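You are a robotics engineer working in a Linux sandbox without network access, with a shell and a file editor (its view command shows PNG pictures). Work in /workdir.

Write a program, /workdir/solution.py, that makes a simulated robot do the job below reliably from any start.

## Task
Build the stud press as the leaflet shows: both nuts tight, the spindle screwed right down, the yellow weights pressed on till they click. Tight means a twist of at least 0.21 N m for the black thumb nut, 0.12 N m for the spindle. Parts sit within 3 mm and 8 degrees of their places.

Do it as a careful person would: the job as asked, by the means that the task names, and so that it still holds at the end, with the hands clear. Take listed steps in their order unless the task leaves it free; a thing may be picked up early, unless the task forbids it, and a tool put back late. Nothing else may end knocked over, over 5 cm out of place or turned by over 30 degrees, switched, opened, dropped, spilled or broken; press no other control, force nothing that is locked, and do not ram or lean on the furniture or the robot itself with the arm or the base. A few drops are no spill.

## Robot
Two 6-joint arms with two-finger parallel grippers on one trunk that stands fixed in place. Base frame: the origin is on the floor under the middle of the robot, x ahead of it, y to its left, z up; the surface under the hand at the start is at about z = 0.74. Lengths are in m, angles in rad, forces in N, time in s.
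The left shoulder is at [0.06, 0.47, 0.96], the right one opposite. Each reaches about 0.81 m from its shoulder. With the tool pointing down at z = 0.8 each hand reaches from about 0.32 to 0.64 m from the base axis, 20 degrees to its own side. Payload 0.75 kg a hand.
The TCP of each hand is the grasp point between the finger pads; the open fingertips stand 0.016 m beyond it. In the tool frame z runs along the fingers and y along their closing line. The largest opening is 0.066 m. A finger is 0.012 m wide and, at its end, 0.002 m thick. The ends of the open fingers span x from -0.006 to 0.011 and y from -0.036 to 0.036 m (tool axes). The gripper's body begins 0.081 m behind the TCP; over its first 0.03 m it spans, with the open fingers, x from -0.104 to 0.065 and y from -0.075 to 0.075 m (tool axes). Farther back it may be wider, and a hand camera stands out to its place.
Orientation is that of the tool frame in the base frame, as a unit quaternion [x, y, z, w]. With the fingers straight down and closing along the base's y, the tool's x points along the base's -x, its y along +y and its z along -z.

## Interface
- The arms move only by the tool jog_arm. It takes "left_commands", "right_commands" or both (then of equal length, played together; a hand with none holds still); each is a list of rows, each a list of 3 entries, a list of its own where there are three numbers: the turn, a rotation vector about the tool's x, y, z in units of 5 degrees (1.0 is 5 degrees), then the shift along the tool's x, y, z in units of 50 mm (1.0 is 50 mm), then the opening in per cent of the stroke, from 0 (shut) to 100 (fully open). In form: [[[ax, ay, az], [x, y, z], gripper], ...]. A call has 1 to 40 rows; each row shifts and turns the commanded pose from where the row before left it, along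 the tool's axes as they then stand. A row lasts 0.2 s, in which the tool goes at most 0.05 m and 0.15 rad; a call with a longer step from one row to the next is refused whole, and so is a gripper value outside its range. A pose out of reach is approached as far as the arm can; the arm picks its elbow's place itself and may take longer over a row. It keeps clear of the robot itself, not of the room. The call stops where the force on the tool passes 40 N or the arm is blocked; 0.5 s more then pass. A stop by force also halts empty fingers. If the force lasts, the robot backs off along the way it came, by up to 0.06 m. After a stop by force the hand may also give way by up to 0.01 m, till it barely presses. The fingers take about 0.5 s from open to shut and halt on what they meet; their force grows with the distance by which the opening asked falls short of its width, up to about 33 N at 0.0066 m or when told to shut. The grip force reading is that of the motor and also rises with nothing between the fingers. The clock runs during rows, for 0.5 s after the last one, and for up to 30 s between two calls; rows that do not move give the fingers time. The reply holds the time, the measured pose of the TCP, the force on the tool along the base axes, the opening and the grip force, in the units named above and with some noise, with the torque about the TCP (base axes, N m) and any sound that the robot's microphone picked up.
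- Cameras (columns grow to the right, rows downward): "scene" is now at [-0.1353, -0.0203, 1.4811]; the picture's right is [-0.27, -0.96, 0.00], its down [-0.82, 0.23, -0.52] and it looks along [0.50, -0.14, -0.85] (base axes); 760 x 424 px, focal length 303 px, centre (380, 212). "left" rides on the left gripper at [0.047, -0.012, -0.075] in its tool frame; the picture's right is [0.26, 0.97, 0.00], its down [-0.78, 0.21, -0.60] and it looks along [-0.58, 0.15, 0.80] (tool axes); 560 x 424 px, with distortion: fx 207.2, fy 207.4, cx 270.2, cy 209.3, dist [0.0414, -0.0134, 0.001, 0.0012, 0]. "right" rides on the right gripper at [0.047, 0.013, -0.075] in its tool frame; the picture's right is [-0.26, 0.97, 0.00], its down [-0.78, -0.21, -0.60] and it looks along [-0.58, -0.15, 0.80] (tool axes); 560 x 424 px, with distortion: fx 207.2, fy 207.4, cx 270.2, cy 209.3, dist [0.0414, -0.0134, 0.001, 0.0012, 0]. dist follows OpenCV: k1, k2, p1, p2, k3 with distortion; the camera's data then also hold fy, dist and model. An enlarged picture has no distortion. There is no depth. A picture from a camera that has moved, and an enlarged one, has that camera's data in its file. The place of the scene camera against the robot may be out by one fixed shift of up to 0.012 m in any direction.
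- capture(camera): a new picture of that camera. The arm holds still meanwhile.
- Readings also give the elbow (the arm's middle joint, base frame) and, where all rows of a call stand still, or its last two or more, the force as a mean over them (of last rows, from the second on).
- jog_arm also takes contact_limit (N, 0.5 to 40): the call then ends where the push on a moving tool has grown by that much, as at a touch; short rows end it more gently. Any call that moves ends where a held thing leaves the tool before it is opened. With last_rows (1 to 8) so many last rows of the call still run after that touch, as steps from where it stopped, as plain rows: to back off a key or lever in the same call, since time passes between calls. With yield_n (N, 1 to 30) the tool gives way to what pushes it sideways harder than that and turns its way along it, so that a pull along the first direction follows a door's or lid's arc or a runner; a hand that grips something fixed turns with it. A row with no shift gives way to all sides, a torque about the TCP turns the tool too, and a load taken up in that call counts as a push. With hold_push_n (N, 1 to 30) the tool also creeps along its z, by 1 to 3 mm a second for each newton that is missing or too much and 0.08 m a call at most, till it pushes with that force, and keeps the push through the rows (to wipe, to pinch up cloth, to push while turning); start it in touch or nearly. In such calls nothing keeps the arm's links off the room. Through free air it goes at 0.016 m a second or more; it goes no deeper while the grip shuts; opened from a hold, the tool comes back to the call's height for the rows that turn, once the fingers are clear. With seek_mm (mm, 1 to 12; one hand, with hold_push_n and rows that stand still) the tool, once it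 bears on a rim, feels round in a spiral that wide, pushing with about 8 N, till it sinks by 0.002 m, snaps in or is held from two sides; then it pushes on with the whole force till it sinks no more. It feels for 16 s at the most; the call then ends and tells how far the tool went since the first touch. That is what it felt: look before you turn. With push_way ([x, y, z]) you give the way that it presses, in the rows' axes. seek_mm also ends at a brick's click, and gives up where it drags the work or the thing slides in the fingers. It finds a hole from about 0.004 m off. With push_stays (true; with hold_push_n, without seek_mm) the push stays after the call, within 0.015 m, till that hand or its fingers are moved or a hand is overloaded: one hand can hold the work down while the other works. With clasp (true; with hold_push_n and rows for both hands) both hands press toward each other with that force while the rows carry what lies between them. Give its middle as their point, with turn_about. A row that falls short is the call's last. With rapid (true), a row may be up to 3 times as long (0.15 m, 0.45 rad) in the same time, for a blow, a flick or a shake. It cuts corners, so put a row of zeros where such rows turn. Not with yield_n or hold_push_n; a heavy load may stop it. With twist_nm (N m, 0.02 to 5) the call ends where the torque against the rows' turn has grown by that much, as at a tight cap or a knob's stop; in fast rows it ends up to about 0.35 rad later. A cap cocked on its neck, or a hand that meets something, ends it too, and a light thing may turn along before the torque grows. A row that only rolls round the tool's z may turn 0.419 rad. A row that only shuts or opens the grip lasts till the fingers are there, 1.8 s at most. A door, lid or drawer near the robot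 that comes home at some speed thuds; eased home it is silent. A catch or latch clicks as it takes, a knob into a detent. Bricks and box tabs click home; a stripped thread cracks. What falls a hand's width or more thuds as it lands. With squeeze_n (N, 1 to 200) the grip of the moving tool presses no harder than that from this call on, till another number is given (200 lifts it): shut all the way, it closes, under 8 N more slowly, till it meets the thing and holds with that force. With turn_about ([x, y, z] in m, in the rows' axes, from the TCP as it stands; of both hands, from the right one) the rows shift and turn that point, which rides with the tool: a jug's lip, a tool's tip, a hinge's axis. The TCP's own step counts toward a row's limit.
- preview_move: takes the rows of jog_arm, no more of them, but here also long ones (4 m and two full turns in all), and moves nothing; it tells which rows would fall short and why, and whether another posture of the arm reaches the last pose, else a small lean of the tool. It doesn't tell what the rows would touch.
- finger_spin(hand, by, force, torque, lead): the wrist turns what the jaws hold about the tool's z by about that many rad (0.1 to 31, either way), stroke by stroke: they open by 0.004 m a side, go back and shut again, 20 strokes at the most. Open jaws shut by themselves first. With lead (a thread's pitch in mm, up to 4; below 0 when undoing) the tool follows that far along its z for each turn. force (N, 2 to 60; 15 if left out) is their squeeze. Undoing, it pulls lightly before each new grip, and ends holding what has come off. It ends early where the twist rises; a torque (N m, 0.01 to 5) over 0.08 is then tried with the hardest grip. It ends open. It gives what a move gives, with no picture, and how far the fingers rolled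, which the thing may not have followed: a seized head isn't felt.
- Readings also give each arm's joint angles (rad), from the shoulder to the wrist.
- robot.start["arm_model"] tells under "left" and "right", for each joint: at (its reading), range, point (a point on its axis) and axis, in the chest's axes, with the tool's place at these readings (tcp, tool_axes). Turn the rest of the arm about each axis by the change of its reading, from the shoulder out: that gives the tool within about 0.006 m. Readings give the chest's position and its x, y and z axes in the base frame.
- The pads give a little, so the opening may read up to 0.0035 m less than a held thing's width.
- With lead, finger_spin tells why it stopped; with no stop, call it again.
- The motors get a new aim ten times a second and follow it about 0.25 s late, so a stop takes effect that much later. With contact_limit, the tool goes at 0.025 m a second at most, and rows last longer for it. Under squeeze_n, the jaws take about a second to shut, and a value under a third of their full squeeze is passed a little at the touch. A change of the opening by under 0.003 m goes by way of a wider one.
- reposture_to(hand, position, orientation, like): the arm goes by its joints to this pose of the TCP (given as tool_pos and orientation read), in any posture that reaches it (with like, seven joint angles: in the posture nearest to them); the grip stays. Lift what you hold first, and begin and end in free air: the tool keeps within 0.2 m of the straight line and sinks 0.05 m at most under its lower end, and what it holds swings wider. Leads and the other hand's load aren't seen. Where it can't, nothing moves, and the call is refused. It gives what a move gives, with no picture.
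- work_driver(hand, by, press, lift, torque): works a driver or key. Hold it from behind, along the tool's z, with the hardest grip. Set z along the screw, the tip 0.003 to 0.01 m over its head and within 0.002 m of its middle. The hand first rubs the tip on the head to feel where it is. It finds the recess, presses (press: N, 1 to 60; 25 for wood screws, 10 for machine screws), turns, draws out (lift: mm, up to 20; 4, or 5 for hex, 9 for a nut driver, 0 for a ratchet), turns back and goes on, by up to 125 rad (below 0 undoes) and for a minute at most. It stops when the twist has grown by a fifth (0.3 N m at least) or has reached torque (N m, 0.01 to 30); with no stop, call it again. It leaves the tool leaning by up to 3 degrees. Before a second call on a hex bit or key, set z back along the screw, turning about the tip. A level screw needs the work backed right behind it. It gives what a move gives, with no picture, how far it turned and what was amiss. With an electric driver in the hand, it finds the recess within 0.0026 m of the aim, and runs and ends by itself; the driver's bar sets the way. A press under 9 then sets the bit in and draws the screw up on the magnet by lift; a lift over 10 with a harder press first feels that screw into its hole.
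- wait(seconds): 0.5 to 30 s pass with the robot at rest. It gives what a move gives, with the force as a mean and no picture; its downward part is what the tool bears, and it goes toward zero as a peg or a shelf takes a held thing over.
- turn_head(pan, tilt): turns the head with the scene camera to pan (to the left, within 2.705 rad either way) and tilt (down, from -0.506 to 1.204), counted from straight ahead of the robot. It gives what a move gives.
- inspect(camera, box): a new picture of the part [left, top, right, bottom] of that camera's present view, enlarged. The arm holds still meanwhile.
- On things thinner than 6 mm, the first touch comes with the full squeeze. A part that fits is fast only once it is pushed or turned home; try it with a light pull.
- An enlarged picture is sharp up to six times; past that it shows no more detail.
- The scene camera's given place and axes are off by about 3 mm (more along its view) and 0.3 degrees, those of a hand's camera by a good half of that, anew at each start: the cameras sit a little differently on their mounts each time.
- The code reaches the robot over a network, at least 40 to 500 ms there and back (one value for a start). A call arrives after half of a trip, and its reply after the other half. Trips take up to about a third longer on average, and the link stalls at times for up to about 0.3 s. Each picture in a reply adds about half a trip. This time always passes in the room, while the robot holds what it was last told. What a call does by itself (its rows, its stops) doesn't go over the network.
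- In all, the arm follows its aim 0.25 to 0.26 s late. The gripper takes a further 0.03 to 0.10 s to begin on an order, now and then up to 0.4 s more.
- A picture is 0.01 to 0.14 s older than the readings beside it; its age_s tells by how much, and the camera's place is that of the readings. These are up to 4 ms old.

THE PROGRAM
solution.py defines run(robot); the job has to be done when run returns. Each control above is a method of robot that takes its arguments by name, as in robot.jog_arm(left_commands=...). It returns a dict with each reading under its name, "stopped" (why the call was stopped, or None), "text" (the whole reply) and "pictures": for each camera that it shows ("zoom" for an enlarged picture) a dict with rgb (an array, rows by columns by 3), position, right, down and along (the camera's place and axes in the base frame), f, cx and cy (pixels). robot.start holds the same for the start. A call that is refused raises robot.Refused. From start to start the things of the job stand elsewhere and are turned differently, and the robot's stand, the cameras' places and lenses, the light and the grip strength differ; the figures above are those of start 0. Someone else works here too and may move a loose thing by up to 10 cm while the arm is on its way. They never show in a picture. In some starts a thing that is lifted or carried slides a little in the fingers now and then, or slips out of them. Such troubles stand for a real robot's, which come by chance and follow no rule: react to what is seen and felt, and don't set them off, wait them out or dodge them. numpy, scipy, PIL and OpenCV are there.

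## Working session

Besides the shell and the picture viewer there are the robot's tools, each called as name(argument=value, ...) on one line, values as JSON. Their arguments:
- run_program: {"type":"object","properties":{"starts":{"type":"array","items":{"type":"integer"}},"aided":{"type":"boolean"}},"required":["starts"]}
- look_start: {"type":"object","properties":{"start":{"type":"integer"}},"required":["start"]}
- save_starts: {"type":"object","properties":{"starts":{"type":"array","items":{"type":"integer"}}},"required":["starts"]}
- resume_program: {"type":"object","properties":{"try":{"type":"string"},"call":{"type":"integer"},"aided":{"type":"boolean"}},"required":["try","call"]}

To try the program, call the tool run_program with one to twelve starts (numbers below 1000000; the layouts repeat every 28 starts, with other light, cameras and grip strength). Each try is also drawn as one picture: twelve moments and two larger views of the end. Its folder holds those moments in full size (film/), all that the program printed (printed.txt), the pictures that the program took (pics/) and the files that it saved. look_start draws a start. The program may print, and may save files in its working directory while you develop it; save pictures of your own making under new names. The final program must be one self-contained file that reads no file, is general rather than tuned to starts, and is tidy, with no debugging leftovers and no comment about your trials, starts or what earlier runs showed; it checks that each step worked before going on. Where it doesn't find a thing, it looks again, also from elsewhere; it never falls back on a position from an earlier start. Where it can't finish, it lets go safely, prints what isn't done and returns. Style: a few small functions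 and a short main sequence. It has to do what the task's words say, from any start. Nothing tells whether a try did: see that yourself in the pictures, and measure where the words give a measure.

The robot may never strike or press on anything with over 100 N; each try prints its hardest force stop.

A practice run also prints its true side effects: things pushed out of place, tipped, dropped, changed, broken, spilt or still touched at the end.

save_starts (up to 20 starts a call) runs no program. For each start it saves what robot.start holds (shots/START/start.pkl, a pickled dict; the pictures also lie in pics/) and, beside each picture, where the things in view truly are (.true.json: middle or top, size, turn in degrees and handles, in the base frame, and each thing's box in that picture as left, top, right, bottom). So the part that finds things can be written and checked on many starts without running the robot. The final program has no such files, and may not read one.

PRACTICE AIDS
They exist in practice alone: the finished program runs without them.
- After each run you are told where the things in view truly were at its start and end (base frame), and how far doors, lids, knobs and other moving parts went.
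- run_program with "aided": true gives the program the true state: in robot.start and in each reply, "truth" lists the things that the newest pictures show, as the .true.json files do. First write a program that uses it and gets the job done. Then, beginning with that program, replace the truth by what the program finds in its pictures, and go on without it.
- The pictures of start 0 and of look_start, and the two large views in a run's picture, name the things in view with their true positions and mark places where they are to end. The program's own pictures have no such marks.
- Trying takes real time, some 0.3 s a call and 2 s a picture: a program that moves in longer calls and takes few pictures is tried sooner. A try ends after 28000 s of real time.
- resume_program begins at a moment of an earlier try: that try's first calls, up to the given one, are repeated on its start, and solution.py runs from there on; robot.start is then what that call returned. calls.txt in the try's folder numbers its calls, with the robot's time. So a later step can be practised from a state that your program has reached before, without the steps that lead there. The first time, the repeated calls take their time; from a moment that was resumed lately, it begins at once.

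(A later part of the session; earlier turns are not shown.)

```bash
cd /workdir && cat src/i_grip.py src/j_bed.py
```

```text
# ---------------------------------------------------------------- picking up and setting down

PINCH = pose(np.array([3.5, 0, TIP - 3]) * MM)
PINCHES = {  # where the fingers may pinch each part: its width and the height (mm), and what else Hold takes
    "anvil": [(24, 15.5)], "spring": [(26, 33)], "bush": [(20, 10), (26.7, 2.2)], "ram plate": [(37.7, 5.5)], "punch": [(22, 36)],
    "cross bar": [(31.8, 5.5)], "washer": [(22, 3.2)], "nut": [(27.6, 6)], "weight": [(29.8, 7)],
    "fence": [*[(18, 6.5, x, (0, 0, 0), skew) for x in (0, 28, -28) for skew in (0, 20, -20, 40, -40)],
              *[(15.7, 7.8, 0, (a * 90, 0, 0)) for a in SIDES]],
    "spindle": [(21.5, 63), *[(12, height, 0, (0, 0, 90)) for height in (38, 31, 24)],
                *[(7.5, 67.2, a * 26, (b * 90, 0, 0)) for a in SIDES for b in SIDES]]}
HOVER = 0.05
BACK = pose(-EZ * HOVER)


class Hold:
    """A way to hold a part; grip is the tool's pose in the part's axes.

    The hand is leant by angle and turned by turn (degrees). With a skew it comes in askew, and
    the part swings into line as the fingers close.
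    """

    def __init__(self, kind, angle, width, height, x=0, turn=(0, 0, 0), skew=0):
        self.angle, self.awkward = angle, abs(skew) / 10 + abs(x) / 10
        self.width, self.opening = width * MM, (width + 13 + abs(skew) * 0.9) * MM
        depth = pose(EX * PINCH[0, 3] * (kind in THREADED and not angle) + EZ * 2.5 * MM * np.sin(angle) ** 2)
        spot = pose((x * MM, 0, height * MM), rot(np.array(turn) * DEG)) @ pose(EZ * 4.3 * MM * np.sin(2 * abs(angle)))
        self.grip, self.entry = (spot @ pointing_down((0, 0, 0), yaw) @ turned(EY, angle) @ inverse(PINCH) @ depth
                                 for yaw in (0, skew * DEG))


@lru_cache(maxsize=None)
def holds(kind):
    """The holds that keep the hand clear of the part itself, the straightest first."""
    found = [Hold(kind, angle, *pinch) for angle in sorted(np.arange(-19, 20) * 7.5 * DEG, key=abs) for pinch in PINCHES[kind]]
    return [hold for hold in found if all(clearance(hand_shape(round(gap / MM)), T, SHAPES[kind], np.eye(4)) > least * MM
                                          for gap, T, least in ((hold.opening, hold.entry, 2.5), (hold.width, hold.grip, -1.5)))]


def turns(kind, T, free=False):
    """T, and T turned about the part's axis in the ways that make no difference."""
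    return [T @ turned(EZ, angle) for angle in np.arange(0, 360, 15 if free or kind in ROUND else 180) * DEG]


def approach(cell, arm, thing, hold, limit=np.inf, ignore=()):
    """The cost of taking the thing so, and the tool's pose for it."""
    def cost_of(T, limit):
        penalty = hold.awkward + (slant(T) / (25 * DEG)) ** 2 + (T[2, 1] / 0.4) ** 2
        return penalty + strain(cell, arm, T, hold.opening, -HOVER * T[:3, 2], [thing, *ignore], limit - penalty)

    poses = [T @ hold.entry for T in turns(thing.kind, thing.T)]
    return easiest([T for T in poses if abs(T[2, 1]) < 0.5 and T[2, 2] < -0.55], cost_of, limit)


def hiding(cell, arm, *things):
    return [(other.shape, other.T) for other in cell.besides(*things)] + ([(arm.load.shape, carried(arm))] if arm.load else [])


def align(cell, arm, views):
    """Corrects the press's place on the bench, and the hand's height and lean, by the press's edges; says whether they show."""
    frame = [cell.bed] + [thing for thing in cell.built if thing.kind in FLAT]
    T, quality = refit(Group(frame), cell.bed.T, views, spreads(1.5, 1.5, 0.4, 1), hiding(cell, arm, *frame))
    if quality > 0.25:
        cell.relocate(cell.bed, upright(*T[:2, 3], BENCH, heading(T)))
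        arm.fix = cell.bed.T @ inverse(T) @ arm.fix
        for view in views:
            view.T = cell.bed.T @ inverse(T) @ view.T
    return quality > 0.25


def on_press(cell, thing):
    spot = carry(inverse(cell.bed.T), thing.middle)
    return thing is not cell.bed and ((cell.bed.shape.low < spot) & (spot < cell.bed.shape.high + EZ)).all()


def measure(cell, arm, thing, spread):
    """Looks at a thing with the hand's camera and corrects its pose; says whether it is there."""
    view = arm.look(cell.bench)
    close = arm.zoom(view, thing.middle, thing.shape.radius + abs(spread[:3]).max())
    if on_press(cell, thing):
        align(cell, arm, [view, close])
    T, quality = refit(thing.shape, thing.T, [view, close], spread, hiding(cell, arm, thing))
    share, free = coverage(thing.kind, T, view, cell.besides(thing))
    if quality < (0.28 if share > 0.3 * free - 0.05 else 0.43):
        return False
    cell.relocate(thing, T)
    return True


def expect(cell, arm, thing, spread):
    thing.doubted = not measure(cell, arm, thing, spread)
    if thing.doubted:
        raise Trouble(f"the {thing.kind} isn't where it was")


def pick(cell, arm, thing, hold):
    """Comes over a thing, looks again on the way down, grips it and lifts it."""
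    arm.opening = hold.opening
    for _ in range(3):
        T, planned = approach(cell, arm, thing, hold)[1], thing.T
        if T is None:
            raise Trouble(f"the {thing.kind} can't be taken as planned")
        grip = inverse(thing.T) @ T
        travel(cell, arm, T @ BACK)
        expect(cell, arm, thing, slack(thing.kind, thing.T, 5))
        if norm(difference(thing.T @ grip, T)[:3]) < 5 * MM and norm(difference(thing.T, planned)[3:]) < 8 * DEG:
            break
    arm.settle(thing.T @ grip @ BACK, 3, 8, 3, 2)
    arm.move(thing.T @ grip, stride=0.015, still=1)
    expect(cell, arm, thing, slack(thing.kind, thing.T, 1.5))
    arm.settle(thing.T @ grip, 0.8, 1 if thing.kind == "washer" else 1.5, 1.3)
    arm.grip(0)
    arm.stand(2)
    if not -4.5 * MM < arm.gap - hold.width < 2 * MM:
        thing.doubted = True
        raise Trouble(f"the fingers missed the {thing.kind}")
    thing.T = thing.T @ grip @ inverse(hold.grip)
    measure(cell, arm, thing, spreads(1.5 + hold.awkward, 0.4, 1.5, 3 * (thing.kind not in ROUND)))
    cell.things.remove(thing)
    arm.load, arm.load_pose, arm.hold = thing, inverse(arm.tool) @ thing.T, hold
    arm.move(arm.drawn_in(raised(arm.tool, 0.045)), stride=0.012)


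def check_load(cell, arm):
    """Looks at the held part and corrects its pose in the fingers; gives the picture."""
    thing, view, T = arm.load, arm.look(cell.bench), carried(arm)
    views = [view, arm.zoom(view, carry(T, thing.shape.middle), thing.shape.radius)]
    axes, lever = arm.tool[:3, :3].T, T[:3, 3] - carry(arm.tool, PINCH[:3, 3])
    spread = np.column_stack([np.r_[axis * size * MM, 0, 0, 0] for axis, size in zip(axes, (2, 0.3, 2))]
                             + [np.r_[np.cross(axis, lever), axis] * size * DEG for axis, size in zip(axes, (0.7, 4, 0.7))])
    arm.load_pose = inverse(arm.tool) @ refit(thing.shape, T, views, spread)[0]
    return view


def tool_for(arm, T):
    """The tool's pose that puts its load at T."""
    return T @ inverse(arm.load_pose)


def carried(arm):
    return arm.tool @ arm.load_pose


def draw_back(arm, opening):
    arm.grip(opening)
    arm.stand(1)
    arm.move(arm.drawn_in(arm.tool @ BACK), stride=0.012)


def release(cell, arm):
    thing = arm.load
    thing.T, arm.load = carried(arm), None
    cell.things.append(thing)
    draw_back(arm, arm.gap + 9 * MM)
    return thing


def leave(cell, arm, grip, width, place, rise, ignore, limit):
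    """The cost of bringing a part down to a place from rise above it, and of drawing back from it."""
    T, gap = place @ grip, width + 8 * MM
    cost = strain(cell, arm, T, gap, EZ * rise, ignore, limit)
    return cost if T[2, 2] < -0.99 or cost >= limit else max(cost, strain(cell, arm, T, gap, -HOVER * T[:3, 2], ignore, limit))


def reach_of(arm, points):
    return np.linalg.norm((points - arm.points[1])[..., :2], axis=-1)


def ways_to_lie(arm):
    """The poses on z = 0 in which the load may be left: upright, or on its side with the fingers level."""
    kind, side = arm.load.kind, unit(arm.load_pose[0, :3] * (1, 1, 0))
    rolls = (0, 180) if kind == "spindle" else np.arctan2(*side[:2]) / DEG + np.array([0, 180])
    return [resting(kind)] * (kind != "spindle") + [resting(kind, 107 if kind == "bush" else 90, roll) for roll in rolls]


def free_spot(cell, arm, takers, keep_out):
    """Where to leave the load: clear of the things keep_out if it may be, and so that one of the takers (arm, hold, cost) can take it."""
    thing, grip = arm.load, inverse(arm.load_pose)
    spots = np.mgrid[0.24:0.62:0.02, -0.54:0.55:0.02, BENCH:1].reshape(3, -1).T

    def near(other, margin):
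        return other.shape.distances(carry(inverse(other.T), spots + EZ * 4 * MM)) < margin

    spots = spots[(inset(cell.table, spots) > 0.04) & ~np.any([near(other, 0.03) for other in cell.things], 0)]
    costs = (np.linalg.norm(spots - carried(arm)[:3, 3], axis=1) / 0.4 + sum(near(other, 0.03) for other in keep_out)
             + sum(((reach_of(user, spots) - 0.4) / 0.15) ** 2 for user in {arm, *[taker[0] for taker in takers[:1]]}))

    def cost_of(option, limit):
        cost, place = option
        cost += (lean(place) > 1) * (3 if thing.kind in ("spindle", "punch") else 25) + (slant(place @ grip) / (35 * DEG)) ** 2
        if cost >= limit or inset(cell.table, carry(place, thing.shape.corners)).min() < 0.012:
            return np.inf
        room = min(clearance(thing.shape, place, other.shape, other.T) for other in cell.things)
        if room < 0.01:
            return np.inf
        cost += (FAR - room) / 0.005 + 8 * sum(clearance(thing.shape, place, other.shape, other.T) < 0.02 for other in keep_out)
        cost += leave(cell, arm, grip, arm.hold.width, place, HOVER, (), limit - cost)
        if takers and cost < limit and (lean(place) < 1 or thing.kind in ("spindle", "punch")):
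            there = Thing(thing.kind, place)
            cost += easiest(takers, lambda taker, most: taker[2] + approach(cell, taker[0], there, taker[1], most - taker[2])[0], limit - cost)[0]
        return cost

    found = easiest([(costs[k], upright(*spots[k], yaw) @ rest) for k in peaks(100 - costs, spots, 0.025, 100)
                     for rest in ways_to_lie(arm) for yaw in np.arange(0, 360, 30) * DEG], cost_of)[1]
    if not found:
        raise Trouble(f"there is no free spot for the {thing.kind}")
    return found[1]


def set_down(cell, arm, takers=(), keep_out=()):
    """Leaves the load on a free spot of the bench."""
    check_load(cell, arm)
    thing, place = arm.load, free_spot(cell, arm, takers, keep_out)
    travel(cell, arm, tool_for(arm, raised(place, 0.03)))
    check_load(cell, arm)
    arm.move(tool_for(arm, raised(place, 0.005)), stride=0.01, still=1)
    arm.settle(tool_for(arm, raised(place, 0.003)), 3, 1.5, 1, 3)
    arm.move(raised(arm.tool, place[2, 3] - carried(arm)[2, 3] - 1 * MM), still=1, free=False)
    release(cell, arm)
    thing.T = pose(np.r_[thing.T[:2, 3], place[2, 3]], place[:3, :3])
    expect(cell, arm, thing, slack(thing.kind, thing.T, 4))


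def lying_on(cell, things):
    """The loose parts that rest on any of these things."""
    return [other for other in cell.loose if any(
        thing.kind in FLAT and other.middle[2] > thing.middle[2] + 8 * MM
        and clearance(other.shape, other.T, thing.shape, thing.T) < 2 * MM for thing in things)]


def handiest(cell, things, ignore=()):
    """The least cost of taking one of these parts, and the arm, the part and the hold for it."""
    def cost_of(option, limit):
        _, thing, hold = option
        left_lying = 8 * (thing.kind != "spindle" and 62 * DEG < abs(hold.angle) > lean(thing.T) - 30 * DEG)
        return left_lying + approach(cell, *option, limit - left_lying, ignore)[0]

    return easiest([(arm, thing, hold) for thing in things for hold in holds(thing.kind) for arm in cell.arms], cost_of)


def in_the_way(cell, things):
    """The loose parts that keep a hand from taking one of these, and the room that the hand needs."""
    found = handiest(cell, things, cell.loose)[1]
    if not found:
        raise Trouble(f"neither hand can take the {things[0].kind}")
    T, hand = approach(cell, *found, ignore=cell.loose)[1], hand_shape(round(found[2].opening / MM))
    room = [Thing("obstacle", U, hand) for U in (T, T @ BACK)]
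    return [other for other in cell.loose if other is not found[1]
            and min(clearance(hand, part.T, other.shape, other.T) for part in room) < 8 * MM], room


def shift(cell, things, takers=(), keep_out=()):
    """Moves the handiest of these parts to a better spot on the bench, or first a part that is in its way."""
    if lying_on(cell, things):
        things, takers = lying_on(cell, things), ()
    cost, found = handiest(cell, things)
    if cost > CRAMPED:
        blocking, room = in_the_way(cell, things)
        other = handiest(cell, blocking)[1]
        if other:
            found, takers, keep_out = other, (), [*keep_out, *room]
    if not found:
        raise Trouble(f"neither hand can take the {things[0].kind}")
    pick(cell, *found)
    set_down(cell, found[0], takers, keep_out)


# ---------------------------------------------------------------- drawing the bed within reach

LEVER = 0.36
PULLS = np.vstack([ring(length, 45) for length in np.arange(0.015, 0.2, 0.015)])


def towed(posts, lead, goals):
    """Where both posts end when one is drawn straight to each goal and the other trails it."""
    length, pull = 2 * POST * MM, goals - posts[lead]
    way, start = np.arctan2(pull[:, 1], pull[:, 0]), np.arctan2(*(posts[lead] - posts[1 - lead])[1::-1])
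    end = way + 2 * np.arctan(np.tan(wrapped(start - way) / 2) * np.exp(-np.linalg.norm(pull, axis=1) / length))
    trailing = goals - length * np.column_stack([np.cos(end), np.sin(end), 0 * end])
    return np.stack([goals, trailing][::1 - 2 * lead], 1)


def bed_at(posts):
    return upright(*posts.mean(0), np.arctan2(*(posts[1] - posts[0])[1::-1]))


def posts_of(T):
    return carry(T, np.outer(SIDES, EX * POST * MM))


def softly(excesses):
    return np.logaddexp(0, np.array(excesses) / (2 * MM)).sum(0) * 2 * MM


def trespass(cell, posts):
    """By how much beds with these posts are over the bench's edge or too near to what stays in its place."""
    middle, along = posts.mean(-2), unit(posts[:, 1] - posts[:, 0])
    low, high = SHAPES["bed"].low, SHAPES["bed"].high
    rim = np.stack([middle + along * x + np.cross(EZ, along) * y
                    for x in np.linspace(low[0], high[0], 5) for y in np.linspace(low[1], high[1], 3)], 1)
    near = [0.025 - thing.shape.distances(carry(inverse(thing.T), rim.reshape(-1, 3))).reshape(rim.shape[:2]).min(1)
            for thing in cell.all("block") + cell.all("rest")]
    return softly([-0.006 - inset(cell.table, rim).min(1), 0.215 - rim[..., 0].min(1), *near])


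def overreach(cell, posts):
    """By how much beds with these posts are out of the arms' reach."""
    left, right = (reach_of(arm, np.concatenate([posts, posts.mean(1, keepdims=True)], 1)).T for arm in cell.arms)
    return softly([*(np.minimum(left, right)[:2] - 0.545), left[2] - 0.548, *(0.3 * (right - [[0.585], [0.585], [0.55]]))])


def misplacement(cell, posts):
    return (overreach(cell, posts[None]) + trespass(cell, posts[None]))[0]


def pull_reach(arm, post, pulls):
    """How far the wrist must reach for these pulls; infinite where their lines pass too far from the weak shoulder joint."""
    lever = abs(np.cross(post - arm.points[1], unit(pulls))[..., 2])
    return np.where(lever < LEVER, np.maximum(reach_of(arm, post), reach_of(arm, post + pulls)) - 0.2 * lever, np.inf)


def tows(cell, posts, count):
    """Some differing tows that bring the bed nearer: the effort, the post that leads, and where both posts end."""
    found, parts = [], np.array([thing.middle for thing in cell.loose]).reshape(-1, 3)
    for lead in (0, 1):
        backing = PULLS @ unit(posts[1 - lead] - posts[lead])
        reach = np.min([pull_reach(arm, posts[lead], PULLS) for arm in cell.arms], 0)
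        able = (reach < 0.61) & (backing < 0.6 * np.linalg.norm(PULLS, axis=1))
        if able.any():
            ends = towed(posts, lead, posts[lead] + PULLS[able])
            met = np.linalg.norm(ends.mean(1)[:, None] - parts, axis=-1) < 0.1
            efforts = (3 * MM + 0.02 * np.linalg.norm(PULLS[able], axis=1) + 0.15 * backing[able].clip(0)
                       + 0.2 * (reach[able] - 0.54).clip(0) + 1.5 * MM * met.sum(1))
            merits = 1 - efforts - overreach(cell, ends) - 5 * trespass(cell, ends)
            found += [(efforts[k], lead, ends[k]) for k in peaks(merits, ends[:, lead], 0.025, count)]
    return found


def prospect(cell, posts, depth):
    """The least that is left of the misplacement after up to depth tows, with their effort."""
    left = misplacement(cell, posts)
    further = tows(cell, posts, 2) if depth and left > 4 * MM else []
    return min([left] + [effort + trespass(cell, end[None])[0] + prospect(cell, end, depth - 1) for effort, _, end in further])


def tow_grip(cell, lead, swept, ignore):
    """The arm, its poses at the start and the end of a tow with the fingers closing along the pull, and its way up."""
    bed, start = cell.bed, cell.bed.T
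    points = [posts_of(there.T)[lead] for there in swept]
    way = np.arctan2(*(points[-1] - points[0])[1::-1])

    def poses(option):
        _, slant, height, angle, side = option
        return [upright(*point[:2], BENCH + height, way + slant + side * np.pi / 2) @ pointing_down((0, 0, 0), tilt=(0, angle))
                @ inverse(PINCH) for point in points]

    def cost_of(option, limit):
        arm, slant, height, angle, _ = option
        cost = (slant / (8 * DEG)) ** 2 + (angle / (40 * DEG)) ** 2 + height / 0.05
        for k in (0, 7, 2, 4):
            bed.T, T = swept[k].T, poses(option)[k]
            if cost < limit:
                cost += strain(cell, arm, T, 0.05, EZ * (0.175 - height), ignore, limit - cost)
        bed.T = start
        return cost

    arms = [arm for arm in cell.arms if pull_reach(arm, points[0], points[-1] - points[0]) < 1]
    angles = np.array([0, 15, -15, 30, -30, 42, -42, 52, -52]) * DEG
    found = easiest(itertools.product(arms, np.array([0, 18, -18]) * DEG, (0.085, 0.06), angles, SIDES), cost_of)[1]
    return found and (found[0], poses(found)[0], poses(found)[-1], 0.175 - found[2])


def haul(arm, end):
    """Drags what the hand grips straight to end, aiming ahead by as much as the soft arm trails."""
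    way, lag, q, stuck = unit((end[:3, 3] - arm.tool[:3, 3]) * (1, 1, 0)), np.zeros(3), arm.q, 0
    while stuck < 4 and arm.gap > 8 * MM:
        left = (end[:3, 3] - arm.tool[:3, 3]) @ way
        aim = arm.drawn_in(pose(end[:3, 3] - way * max(left - 0.016, 0) + lag + EZ * 0.01, end[:3, :3]))
        path = arm.line(aim, q, 0.007)
        if left < 3 * MM or not path or not arm.follow(path, still=1, free=False):
            return
        lag, q = (aim[:3, 3] - arm.tool[:3, 3]) * (1, 1, 0), path[-1]
        lag = unit(lag) * min(norm(lag), 0.055)
        stuck = stuck + 1 if (end[:3, 3] - arm.tool[:3, 3]) @ way > left - 2 * MM else 0


def tow(cell, arm, start, end, rise):
    """Grips a post and draws it until the tool is at end."""
    arm.opening, grip = 0.05, inverse(cell.bed.T) @ start
    travel(cell, arm, raised(start, rise))
    expect(cell, arm, cell.bed, spreads(3, 0, 0, 2))
    arm.move(cell.bed.T @ grip, stride=0.015, still=1)
    arm.settle(cell.bed.T @ grip, 1.5, 3, 2, 3)
    arm.grip(0)
    arm.stand(2)
    cell.bed.doubted = True
    haul(arm, end)
    arm.follow([arm.q], free=False)
    arm.grip(0.05)
    arm.move(arm.drawn_in(raised(arm.tool, rise)), stride=0.015)


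def blocking(cell, swept):
    """The things that beds at these poses come nearer to than is safe, and than the first of them is."""
    rooms = {thing: [clearance(thing.shape, thing.T, bed.shape, bed.T) for bed in swept] for thing in cell.besides(cell.bed)}
    return [thing for thing, room in rooms.items() if min(room) < min(0.018 if thing.kind in PINCHES else 0.012, room[0] - 1 * MM)]


def best_tow(cell):
    """The best tow that a hand can make, if one helps: the post that leads, and the beds along its way."""
    posts = posts_of(cell.bed.T)
    now = misplacement(cell, posts)
    rated = [(effort + trespass(cell, end[None])[0] + 0.04 * misplacement(cell, end) + prospect(cell, end, 2), lead, end)
             for effort, lead, end in tows(cell, posts, 20) if now > 9 * MM]
    for cost, lead, end in sorted(rated, key=lambda item: item[0]):
        swept = [Thing("bed", bed_at(pair)) for pair in towed(posts, lead, np.linspace(posts[lead] + 1e-6, end[lead], 8))]
        things = blocking(cell, swept)
        if cost < now + 3 * MM and all(thing.kind in PINCHES for thing in things) and tow_grip(cell, lead, swept, things):
            return lead, swept
    return None


def draw_bed_near(cell):
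    """Tows the bed by its posts to where both hands can work on it, after clearing its way."""
    for _ in range(10):
        found = best_tow(cell)
        if not found:
            return
        lead, swept = found
        onward = [Thing("bed", upright(*spot, yaw)) for spot in np.linspace(swept[-1].T[:3, 3], (0.32, 0, BENCH), 3)[1:] for yaw in (0, np.pi / 2)]
        for _ in range(8):
            if blocking(cell, swept):
                shift(cell, blocking(cell, swept), keep_out=2 * swept + onward)
        grip = not blocking(cell, swept) and tow_grip(cell, lead, swept, ())
        if grip:
            tow(cell, *grip)
            survey(cell)
    raise Trouble("the bed doesn't come within reach")
```

```bash
cd /workdir && cat src/k_fit.py src/l_screw.py src/m_main.py
```

```text
# ---------------------------------------------------------------- fitting the parts

class Step:
    """A part's seat on its base and, over that seat (mm), the rims to pass, its thread's start and its free drop."""

    def __init__(self, kind, base, seat, gates, thread=0, drop=0):
        self.kind, self.base, self.seat = kind, base, pose(np.array(seat) * MM)
        self.gates, self.thread, self.drop = np.array(gates) * MM, thread * MM, drop * MM

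    def place(self, cell):
        return cell.the(self.base).T @ self.seat

    def part(self, cell):
        return next((thing for thing in cell.built if thing.fitted is self), None)


def on_posts(kind, height, gates, **more):
    return [Step(kind, "bed", (side * POST, 0, height), gates, **more) for side in SIDES]


STEPS = [Step("anvil", "bed", (0, 0, 10.5), [11]),
         Step("fence", "bed", (0, PIN_ROW, DECK), [12], drop=3),
         *on_posts("spring", DECK, [132.5, 99.5], drop=28),
         *on_posts("bush", 66.5, [87.5, 54.5], drop=3),
         Step("ram plate", "bed", (0, 0, 71), [83, 50, 12.5], drop=5),
         Step("punch", "ram plate", (0, 0, -18), [30], drop=12),
         Step("cross bar", "bed", (0, 0, SHOULDER), [33]),
         *on_posts("washer", 135, [19], drop=3),
         *on_posts("nut", 139.5, [14.5], thread=7.7),
         Step("spindle", "cross bar", (0, 0, -16), [32], thread=28),
         *[Step("weight", "spindle", (side * ARM_PIN, 0, 71), [11.5]) for side in SIDES]]
ABOVE = 0.012
WIDE = {"ram plate", "cross bar"}


def leaving(cell, arm, thing, grip, width, step, limit=np.inf):
    """The cost of fitting a part that is held so, and how it is then turned and how far it drops."""
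    place = step.place(cell)

    def cost_of(option, limit):
        turn, drop = option
        penalty = drop / 0.012 + 6 * (step.kind == "spindle" and abs(turn[1, 0]) > 0.1)
        height = step.thread + drop
        return penalty + leave(cell, arm, grip, width, raised(place @ turn, height), step.gates[0] + ABOVE - height, [thing], limit - penalty)

    drops = np.linspace(0, step.drop, 1 + min(4, int(step.drop / (2 * MM))))
    ways = sorted(turns(step.kind, np.eye(4), step.kind == "spindle"), key=lambda turn: abs(turn[1, 0]) > 0.1)
    return easiest([(turn, drop) for drop in drops for turn in ways], cost_of, limit)


def takers(cell, step, thing):
    """The arms and holds that can fit the step's part, with the cost of that, the easiest first."""
    found = [(arm, hold, leaving(cell, arm, thing, hold.grip, hold.width, step)[0])
             for hold in holds(step.kind) if abs(hold.angle) < 55 * DEG and not hold.awkward for arm in cell.arms]
    return sorted([taker for taker in found if taker[2] < np.inf], key=lambda taker: taker[2])


def fetch(cell, step):
    """Gets the step's part into a hand that can fit it, by way of other spots on the bench if need be."""
    for _ in range(6):
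        loose = [thing for thing in cell.all(step.kind) if not thing.fitted]
        loose = [thing for thing in loose if on_press(cell, thing)] or loose
        if not loose:
            raise Trouble(f"no {step.kind} is to be seen")
        able = takers(cell, step, loose[0])
        if not able:
            raise Trouble(f"neither hand can bring the {step.kind} to its place")
        found = easiest([(arm, thing, hold, cost) for arm, hold, cost in able for thing in loose],
                        lambda option, limit: option[3] + approach(cell, *option[:3], limit - option[3])[0], able[0][2] + 12)[1]
        if found and not lying_on(cell, [found[1]]):
            pick(cell, *found[:3])
            return found[0]
        shift(cell, loose, able)
    raise Trouble(f"the {step.kind} can't be brought into a good grip")


def sight(cell, arm, step):
    """Looks at the load and at what it goes onto, and corrects the poses of both."""
    view = check_load(cell, arm)
    wide = step.kind in WIDE
    close = arm.zoom(view, carry(step.place(cell), EZ * step.gates[0] + EX * POST * MM * wide * np.sign(step.place(cell)[:3, 0] @ -arm.tool[:3, 0])), 0.02)
    if not align(cell, arm, [view, close]):
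        cell.bed.doubted = True
        raise Trouble("the bed isn't where it was")
    if step.base != "bed":
        base = cell.the(step.base)
        T, quality = refit(base.shape, base.T, [view, close], spreads(0.8, 0.5, 0, 1), hiding(cell, arm, base))
        base.T = T if quality > 0.25 else base.T


def height_over(arm, place):
    return carried(arm)[2, 3] - place[2, 3]


def peck(arm, place, gate):
    """Lines the load up just over a rim and lowers it lightly; says whether it went past."""
    if abs(height_over(arm, place) - gate) > 8 * MM:
        arm.move(tool_for(arm, raised(place, gate + 4 * MM)), stride=0.008, still=1)
    arm.settle(tool_for(arm, raised(place, gate + 2 * MM)), 0.5, 1.2, 1)
    for depth in (1.5, 4, 6.5):
        arm.nudge(tool_for(arm, raised(place, gate - depth * MM)), spreads(0.8, 1, 2, 2).diagonal(), free=False)
        if height_over(arm, place) < gate - 2.8 * MM:
            return True
    return False


def pass_gate(cell, arm, step, turn, gate, spiral):
    """Tries a few times to get the load past a rim, feeling round by spiral after the first."""
    for attempt in range(4):
        place = step.place(cell) @ turn
        if height_over(arm, place) < gate - 2.8 * MM or peck(arm, pose(ring(spiral, 3)[attempt - 1] * (attempt > 0)) @ place, gate):
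            return True
        arm.move(tool_for(arm, raised(place, gate + 5 * MM)), free=False)
        check_load(cell, arm) if step.kind in WIDE else sight(cell, arm, step)
    return False


def come_over(cell, arm, step):
    """Brings the load over its place; gives its turn there and the height at which it is to be let go.

    A wide load hides the posts, and is first held to one side of them.
    """
    for _ in range(3):
        held = arm.load_pose
        found = leaving(cell, arm, arm.load, inverse(held), arm.hold.width, step)[1]
        if not found:
            raise Trouble(f"the {step.kind} sits badly in the fingers")
        over = tool_for(arm, raised(step.place(cell) @ found[0], step.gates[0] + ABOVE))
        asides = [arm.drawn_in(raised(over @ pose(EY * side * 0.035), 0.01)) for side in (arm.side, -arm.side)]
        travel(cell, arm, max(asides, key=lambda T: abs(difference(T, over)[:3] @ over[:3, 1]).round(2)) if step.kind in WIDE else over)
        sight(cell, arm, step)
        if (abs(difference(arm.load_pose, held)) < spreads(5, 5, 5, 5).diagonal()).all():
            break
    if step.kind in WIDE:
        arm.move(tool_for(arm, raised(step.place(cell) @ found[0], step.gates[0] + ABOVE)), stride=0.015, still=1)
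    return found[0], step.thread + found[1]


def push_home(arm, step, place, height):
    """Lowers the load to a height over its place, pushing as need be; a weight must be heard to snap on."""
    arm.move(tool_for(arm, raised(place, height - 3 * MM * (height <= step.thread))), stride=0.008, still=2, free=False)
    for force in (3, 6, 10, None):
        if arm.snapped if step.kind == "weight" else height_over(arm, place) < height + 2.2 * MM:
            return
        if not force:
            raise Trouble(f"the {step.kind} doesn't go home")
        arm.push(force)


def install(cell, step):
    """Fetches the step's part, lowers it onto its seat or thread, lets go and measures where it is."""
    arm = fetch(cell, step)
    arm.snapped = False
    for spiral in np.array([0, 0.8, -1.2]) * MM:
        turn, height = come_over(cell, arm, step)
        if all(pass_gate(cell, arm, step, turn, gate, spiral) for gate in step.gates):
            break
    else:
        raise Trouble(f"the {step.kind} doesn't go on")
    push_home(arm, step, step.place(cell) @ turn, height)
    thing = release(cell, arm)
    thing.T = raised(step.place(cell) @ turn, step.thread)
    if not measure(cell, arm, thing, spreads(0.8, 3, 1.5, 2 * (thing.kind not in ROUND))) and step.kind != "weight":
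        thing.doubted = True
        raise Trouble(f"the {step.kind} isn't to be seen in its place")
    return thing


def seated(cell, step, thing):
    x, y, z = difference(thing.T, step.place(cell))[:3]
    return np.hypot(x, y) < 3 * MM and -7 * MM < z < step.thread + 3 * MM and lean(thing.T) < 6 * DEG


def put_on(cell, step):
    """Gets the step's part onto its seat or thread, unless it sits there already."""
    there = [thing for thing in cell.loose if thing.kind == step.kind != "weight" and seated(cell, step, thing)]
    thing = there[0] if there else install(cell, step)
    if not seated(cell, step, thing):
        thing.doubted = True
        raise Trouble(f"the {step.kind} doesn't sit right")
    place = step.place(cell)
    thing.T, thing.fitted = upright(*thing.T[:2, 3], np.clip(thing.T[2, 3], place[2, 3], place[2, 3] + step.thread), heading(thing.T)), step


# ---------------------------------------------------------------- screwing down

ROLL, LIFT = 2.9, 0.02
TWISTS = {"nut": (0.3, 0.3, 0.3, 0.27, 0.27, 0.27, 0.25, 0.25), "spindle": (0.17,) * 5}


def stroke_start(arm, thing):
    """The readings at which the hand grips a threaded part from above with the most roll ahead of it."""
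    postures = [arm.posture(T @ holds(thing.kind)[0].grip) for T in turns(thing.kind, thing.T)]
    found = min((q for q in postures if q is not None and arm.wound(q) > -ROLL), key=arm.wound, default=None)
    if found is None:
        raise Trouble(f"the {arm.name} hand can't turn the {thing.kind}")
    return found


def height_of(cell, arm, thing):
    """Measures a threaded part; gives its height over its seat."""
    if not measure(cell, arm, thing, spreads(1, 3, 0, 8 * (thing.kind not in ROUND))):
        if thing.T[2, 3] > thing.fitted.place(cell)[2, 3] + thing.fitted.thread - 2 * MM:
            thing.fitted, thing.doubted = None, True
        raise Trouble(f"the {thing.kind} isn't where it was")
    return thing.T[2, 3] - thing.fitted.place(cell)[2, 3]


def stroke(arm, thing, most, rate, twist, **options):
    """From just above, grips a threaded part, turns it on and lets go; says whether that twist was reached."""
    hold, start = holds(thing.kind)[0], stroke_start(arm, thing)
    T = arm.tool_at(start)
    arm.settle(arm.drawn_in(pose(T[:3, 3] + EZ * (LIFT + 2 * MM), arm.tool[:3, :3])), 6, 3.5, 5, 3)
    arm.roll(arm.wound(start) - arm.wound())
    arm.settle(raised(T, LIFT - 2 * MM), 2.5, 5, 3, 2)
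    arm.move(T, stride=0.008)
    arm.settle(T, 1, 1.8, 1.5, 4)
    if arm.tool[2, 3] > T[2, 3] + 5 * MM:
        raise Trouble(f"the fingers don't get down round the {thing.kind}")
    arm.grip(0)
    arm.stand(1)
    if abs(arm.gap - hold.width) > 4 * MM:
        raise Trouble(f"the fingers missed the {thing.kind}")
    before = arm.tool
    arm.roll(min(most, ROLL - arm.wound()), rate, twist_nm=twist, **options)
    reached = "torque" in (arm.reply["stopped"] or "")
    thing.T = raised(thing.T, arm.tool[2, 3] - before[2, 3]) @ turned(EZ, heading(arm.tool) - heading(before))
    arm.grip(hold.opening)
    arm.move(arm.drawn_in(raised(arm.tool, LIFT + 2 * MM + (thing.T @ hold.grip)[2, 3] - arm.tool[2, 3])), stride=0.01)
    return reached


def run_down(cell, arm, thing):
    """Turns a threaded part in long strokes until it meets its seat."""
    height = height_of(cell, arm, thing)
    for _ in range(16):
        push = {"hold_push_n": 3} if height > thing.fitted.thread - 1.5 * MM else {}
        met = stroke(arm, thing, 2 * ROLL if thing.kind in ROUND else np.pi, 0.3, 0.1, **push)
        height = height_of(cell, arm, thing)
        if met and height < 3 * MM:
            return
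    raise Trouble(f"the {thing.kind} doesn't screw down")


def tighten(cell, arm, thing):
    """Short, slow strokes until the twist has been felt twice."""
    felt = 0
    for twist in TWISTS[thing.kind]:
        felt += stroke(arm, thing, 0.45, 0.05, twist)
        height_of(cell, arm, thing)
        if felt == 2:
            return
    raise Trouble(f"the {thing.kind} doesn't get tight")


def line_up(cell, arm, spindle):
    """Tightens the spindle a little more if that brings its handle into line with the cross bar."""
    for _ in range(2):
        short = wrapped(heading(spindle.T) - heading(cell.bed.T), np.pi)
        if 3 * DEG < short < 25 * DEG:
            stroke(arm, spindle, short + 0.08, 0.05, 0.33)
            height_of(cell, arm, spindle)


def screw_down(cell, thing):
    hold = holds(thing.kind)[0]
    arm = min(cell.arms, key=lambda arm: arm.stretch(raised(thing.T @ hold.grip, LIFT)))
    arm.opening = hold.opening
    travel(cell, arm, raised(arm.tool_at(stroke_start(arm, thing)), LIFT))
    run_down(cell, arm, thing)
    tighten(cell, arm, thing)
    if thing.kind == "spindle":
        line_up(cell, arm, thing)
    thing.T = upright(*thing.fitted.place(cell)[:3, 3], heading(thing.T))


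# ---------------------------------------------------------------- the job

def free_hand(cell, arm):
    """Sets down what the hand holds, or else opens it and draws it back."""
    arm.stand()
    if arm.load:
        set_down(cell, arm)
    elif not parked(arm):
        draw_back(arm, min(max(arm.opening, arm.gap + 12 * MM, 0.03), STROKE))


def let_go(cell, arm):
    """Lowers a load for which no spot was found until it touches something, and lets it go."""
    if arm.load:
        bottom = carry(carried(arm), arm.load.shape.corners)[:, 2].min()
        arm.move(raised(arm.tool, BENCH - bottom), free=False, contact_limit=8)
        release(cell, arm)


def clear_hands(cell):
    """Leaves both hands empty and clear of the work."""
    for action, arm in itertools.product((free_hand, let_go, park), cell.arms):
        try:
            action(cell, arm)
        except Exception as trouble:
            print(f"The {arm.name} hand is in trouble: {trouble}")


def persist(cell, action, *arguments):
    """Does an action; where it goes wrong, clears the hands, looks at the bench anew and tries again."""
    for attempt in range(7):
        try:
            if attempt:
                clear_hands(cell)
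            if attempt and cell.table:
                survey(cell)
            action(cell, *arguments)
            return True
        except Exception as trouble:
            print(f"That didn't work: {trouble}")
    return False


def do_step(cell, step):
    if not cell.built:
        draw_bed_near(cell)
    for stray in [thing for thing in cell.loose if on_press(cell, thing) and thing.kind != step.kind]:
        shift(cell, [stray])
    if not step.part(cell):
        put_on(cell, step)
    if step.kind in THREADED:
        screw_down(cell, step.part(cell))


def run(robot):
    cell, steps = Cell(robot), list(STEPS)
    if persist(cell, learn_bench) and persist(cell, survey):
        while steps and persist(cell, do_step, steps[0]):
            steps.pop(0)
    clear_hands(cell)
    print("Not done: " + ", ".join(step.kind for step in steps) if steps else "The press is built.")
```

```bash
cd /workdir && cat src/g_find.py
```

```text
# ---------------------------------------------------------------- finding things

class Thing:
    """A part or an obstacle at the pose T; fitted is the step that put it on the press."""

    def __init__(self, kind, T, shape=None):
        self.kind, self.T, self.shape = kind, T, shape or SHAPES[kind]
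        self.fitted, self.doubted = None, False

    @property
    def middle(self):
        return carry(self.T, self.shape.middle)


def behind(points, view):
    """Where the lines of sight through the points meet the bench's level."""
    rays = points - view.eye
    return view.eye + rays * (BENCH - view.eye[2]) / np.minimum(rays[:, 2:], -0.01)


def taken(points, view, things):
    """Whether known things hide the points, or lie behind them and explain the colour there."""
    found = np.zeros(len(points), bool)
    for thing in things:
        inside = thing.shape.hides(thing.T, behind(points, view), view.eye)
        if inside.any() and thing.kind in PAINT:
            inside[inside] = (thing.shape.hides(thing.T, points[inside], view.eye)
                              | view.tinted(view.project(points[inside]), PAINT[thing.kind]))
        found |= inside
    return found


def coverage(kind, T, view, things):
    """The shares of a part at T that the view shows in its colour, and that it can show at all."""
    points = carry(T, SHAPES[kind].filling)
    pixels = view.project(points)
    free = view.shows(pixels) & ~taken(points, view, things)
    return (view.tinted(pixels, PAINT[kind]) & free).mean(), free.mean()


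def apartness(kind, T, view, things):
    """The share of a part's surroundings that shows the bench or other parts."""
    points = SHAPES[kind].around(T, view.eye)
    pixels = view.project(points)
    fine = view.tinted(pixels, ["green", "shade"])
    for thing in things:
        fine |= thing.shape.hides(thing.T, behind(points, view), view.eye) & (thing.kind in SHAPES)
    return (fine.sum() + 1) / (view.shows(pixels).sum() + 2)


def plan_of(view, colours, step=2 * MM, height=0.0):
    """Cells of a level plane over the bench, and whether the view shows one of the colours there."""
    rows, columns = np.meshgrid(np.arange(0.17, 0.86, step), np.arange(-0.8, 0.72, step), indexing="ij")
    cells = np.dstack([rows, columns, np.full(rows.shape, BENCH + height)])
    return cells, view.tinted(view.project(cells), colours).astype(np.uint8)


def patches(mask, width):
    """The parts of a mask that are at least so many cells wide, largest first."""
    wide = cv2.morphologyEx(mask, cv2.MORPH_OPEN, np.ones((width | 1,) * 2, np.uint8))
    _, labels, stats, _ = cv2.connectedComponentsWithStats(wide)
    return [labels == k + 1 for k in np.argsort(-stats[1:, cv2.CC_STAT_AREA])]


def obstacle(footprint, rise):
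    outline = cv2.approxPolyDP(cv2.convexHull(footprint[:, :2].astype(np.float32)), 2 * MM, True)[:, 0]
    outline = np.column_stack([outline, np.full(len(outline), BENCH)])
    return Thing("obstacle", np.eye(4), Shape(Solid(np.vstack([outline, outline + rise]) / MM)))


def find_table(view):
    cells, green = plan_of(view, ["green"])
    top = cells[patches(green, 9)[0]]
    return obstacle(np.vstack([top, top * (0, 1, 1) + EX * top[:, 0].max()]), (0, 0, -0.2))


def inset(table, points):
    """How far inside the bench's outline the points lie."""
    return -table.shape.distances(points.reshape(-1, 3) * (1, 1, 0) + EZ * (BENCH - 0.1)).reshape(points.shape[:-1])


def find_clutter(view, things, table, width):
    """Whatever else stands on the bench and is wider than width. The leaflets lean back as they rise."""
    cells, green = plan_of(view, ["green"])
    other = (green == 0) & (inset(table, cells) > 0) & view.shows(view.project(cells))
    other[other] = ~np.any([thing.shape.hides(thing.T, cells[other], view.eye) for thing in things], 0)
    return [obstacle(cells[cv2.dilate(patch.astype(np.uint8), None) > 0], (0.19, 0, 0.25) if patch.sum() > 4000 else (0, 0, 0.035))
            for patch in patches(cv2.medianBlur(other.astype(np.uint8), 5), int(width / (2 * MM)))]


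def resting(kind, tip=0, roll=0):
    """The pose of a part on z = 0, tipped about its x and rolled about its shank by so many degrees."""
    shape, R = SHAPES[kind], rot(EX * tip * DEG) @ rot(EZ * roll * DEG)
    return pose(-R @ shape.filling.mean(0) * (1, 1, 0) - EZ * (shape.corners @ R[2]).min(), R)


def rests(kind, fallen):
    """The ways in which a part can lie; one that may have fallen can lie in more."""
    ways = {"spindle": [(90, 0), (70, 20), (70, -20)], "punch": [(90, 0)]}.get(kind, [])
    return [resting(kind, *way) for way in [(0, 0), *ways] + [(tip, 0) for tip in FALLEN.get(kind, []) * fallen]]


def seats(kind, things):
    """Places that hold a part off the bench."""
    spots = {("anvil", "block"): [(80, 31)], ("spindle", "block"): [(-60, 6), (25, 6)],
             ("punch", "block"): [(25, 12), (-60, 12)], ("washer", "rest"): [(-28, 13), (28, 13)]}
    found = [thing.T @ pose((x * MM, 0, z * MM)) for thing in things for x, z in spots.get((kind, thing.kind), [])]
    for step in [step for step in STEPS if not any(thing.fitted is step for thing in things)][:1]:
        found += [raised(thing.T @ step.seat, height) for thing in things for height in {0, step.thread, *step.gates}
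                  if (kind, thing.kind) == (step.kind, step.base)]
    return found


def yaws(kind, T):
    if kind in ROUND and abs(T[2, 2]) > 0.99:
        return [0.0]
    return np.arange(0, 360 if lean(T) > 0.1 else 180, 10) * DEG


def peaks(values, places, apart, count):
    values, found = np.array(values, float), []
    while len(found) < count and values.max(initial=0) > 0.1:
        found.append(values.argmax())
        values[np.linalg.norm(places - places[found[-1]], axis=1) < apart] = 0
    return found


def guesses(kind, rest, view, things, table):
    """Rough poses at which the view shows a patch of the colour and form of a part that lies so."""
    shape, found = SHAPES[kind], []
    step = np.clip(np.sort(shape.high - shape.low)[1] / 8, 2.5 * MM, 7 * MM) if kind != "spindle" else 3 * MM
    height = carry(rest, shape.filling.mean(0))[2]
    cells, tinted = plan_of(view, PAINT[kind], step, height)
    tinted[tinted > 0] = ~taken(cells[tinted > 0], view, things) & (inset(table, cells[tinted > 0]) > 0)
    plain = tinted & ~plan_of(view, ["green", "shade"] if "shade" in PAINT[kind] else ["green"], step, height)[1]
    solid = cv2.medianBlur(plain, 3) & (np.linalg.norm(cells - view.eye, axis=-1) < view.focal[0] / 600)
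    spots = cells[cv2.dilate(solid, np.ones((7, 7), np.uint8)) > 0] * (1, 1, 0) + EZ * BENCH
    hidden = cv2.dilate(solid, np.ones((int(2 * shape.radius / step),) * 2, np.uint8)) > 0
    hidden[hidden] = np.any([thing.shape.hides(thing.T, cells[hidden], view.eye) & (thing.kind in SHAPES) for thing in things], 0)
    inner, outer = blur(np.float32((tinted + plain) / 2 + 0.4 * hidden), 0.8), blur(np.float32(plain), 0.8)

    def shares(image, points):
        rays = spots[:, None] + points - view.eye
        points = view.eye + rays * (BENCH + height - view.eye[2]) / rays[..., 2:]
        return sample(image, (points - cells[0, 0])[..., 1::-1] / step).mean(1)

    for yaw in yaws(kind, rest) if len(spots) else []:
        turn = turned(EZ, yaw) @ rest
        scores = shares(inner, carry(turn, shape.filling[::2])) - 0.7 * shares(outer, shape.around(turn, view.eye - spots.mean(0)))
        found += [(scores[k], pose(spots[k]) @ turn) for k in peaks(scores, spots, 6 * step, 16)]
    ends = [shape.middle + axis * (shape.high - shape.low) / 2 for axis in (EZ, -EZ, EX * (kind not in ROUND))]
    marks = np.array([carry(T, ends).ravel() for _, T in found])
    return [found[k][1] for k in peaks([score for score, _ in found], marks, 6 * step, 30 if lean(rest) > 1 else 16)]


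def perches(kind, T, view, things, fallen):
    """T, and the poses along the same line of sight at which a part rests on a flat thing."""
    found, foot = [T], carry(T, SHAPES[kind].middle[None]) * (1, 1, 0) + EZ * BENCH
    for thing in things:
        if thing.kind in FLAT and (fallen or lean(T) < 0.1):
            top = carry(thing.T, thing.shape.solids[0].corners)[:, 2].max()
            shift = (view.eye - foot[0]) * (top - BENCH) / (view.eye[2] - BENCH)
            if thing.shape.distance(carry(inverse(thing.T), foot + shift)) < 5 * MM:
                found = [pose(shift) @ T] + found * bool(thing.shape.distance(carry(inverse(thing.T), foot + EZ * 5 * MM)) > 2 * MM)
    return found


def slack(kind, T, size):
    """How a part near T may be placed otherwise, within size mm."""
    if lean(T) > 20 * DEG or kind == "spindle":
        return spreads(size, size / 2, size, 1.5 * size)
    return spreads(size, size * (T[2, 3] > BENCH + 0.045), 0, 0 if kind in ROUND else min(size, 8))


def judged(kind, T, views, things, size, rounds=3):
    """How sure it is that the views show the part near T, and its pose there."""
    near = [thing for thing in things if norm(thing.middle - T[:3, 3]) < thing.shape.radius + 0.25]
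    T, quality = fit(SHAPES[kind], T, views, slack(kind, T, size), [(thing.shape, thing.T) for thing in near], rounds)
    share, free = coverage(kind, T, views[0], near)
    return quality * min(1, share / (0.7 * free + 0.1)) * min(1, apartness(kind, T, views[0], near) / 0.7), T


def best(findings, count):
    return sorted(findings, key=lambda finding: -finding[0])[:count]


def flips(kind, T):
    """T, and the poses turned end for end that look much the same."""
    return [T] + [T @ pose((0, y * MM, 0)) @ turned(EZ, np.pi) for y in {"bed": (12, 0), "block": (0,)}.get(kind, ())]


def possible(kind, T, things, table):
    """Whether a part at T is on the bench and not inside a large thing."""
    return (inset(table, carry(T, SHAPES[kind].middle[None]))[0] > -0.02
            and all(thing.shape.distance(carry(inverse(thing.T) @ T, SHAPES[kind].skin)) > -8 * MM
                    for thing in things if thing.kind in ("block", "bed")))


def find(kind, views, things, table, fallen=False):
    """The surest pose of a part of this kind that the first view shows, with how sure it is."""
    first = 16 if SHAPES[kind].radius > 0.075 else 8

    def sifted(poses, allowed=lambda T: True):
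        found = [judged(kind, T, views, things, first, 1) for T in poses]
        for count, size in ((8, first), (3, 4)):
            found = best([finding for finding in found if allowed(finding[1])], count)
            found = [judged(kind, U, views, things, size) for _, T in found for U in flips(kind, T)]
        return best(found + [(0, None)], 1)[0]

    seated = sifted([seat @ turned(EZ, yaw) for seat in seats(kind, things) for yaw in yaws(kind, seat)])
    if seated[0] > 0.38:
        return seated
    found = [sifted([U for T in guesses(kind, rest, views[0], things, table) for U in perches(kind, T, views[0], things, fallen)],
                    lambda T: possible(kind, T, things, table)) for rest in rests(kind, fallen)]
    return best([seated, *found], 1)[0]
```

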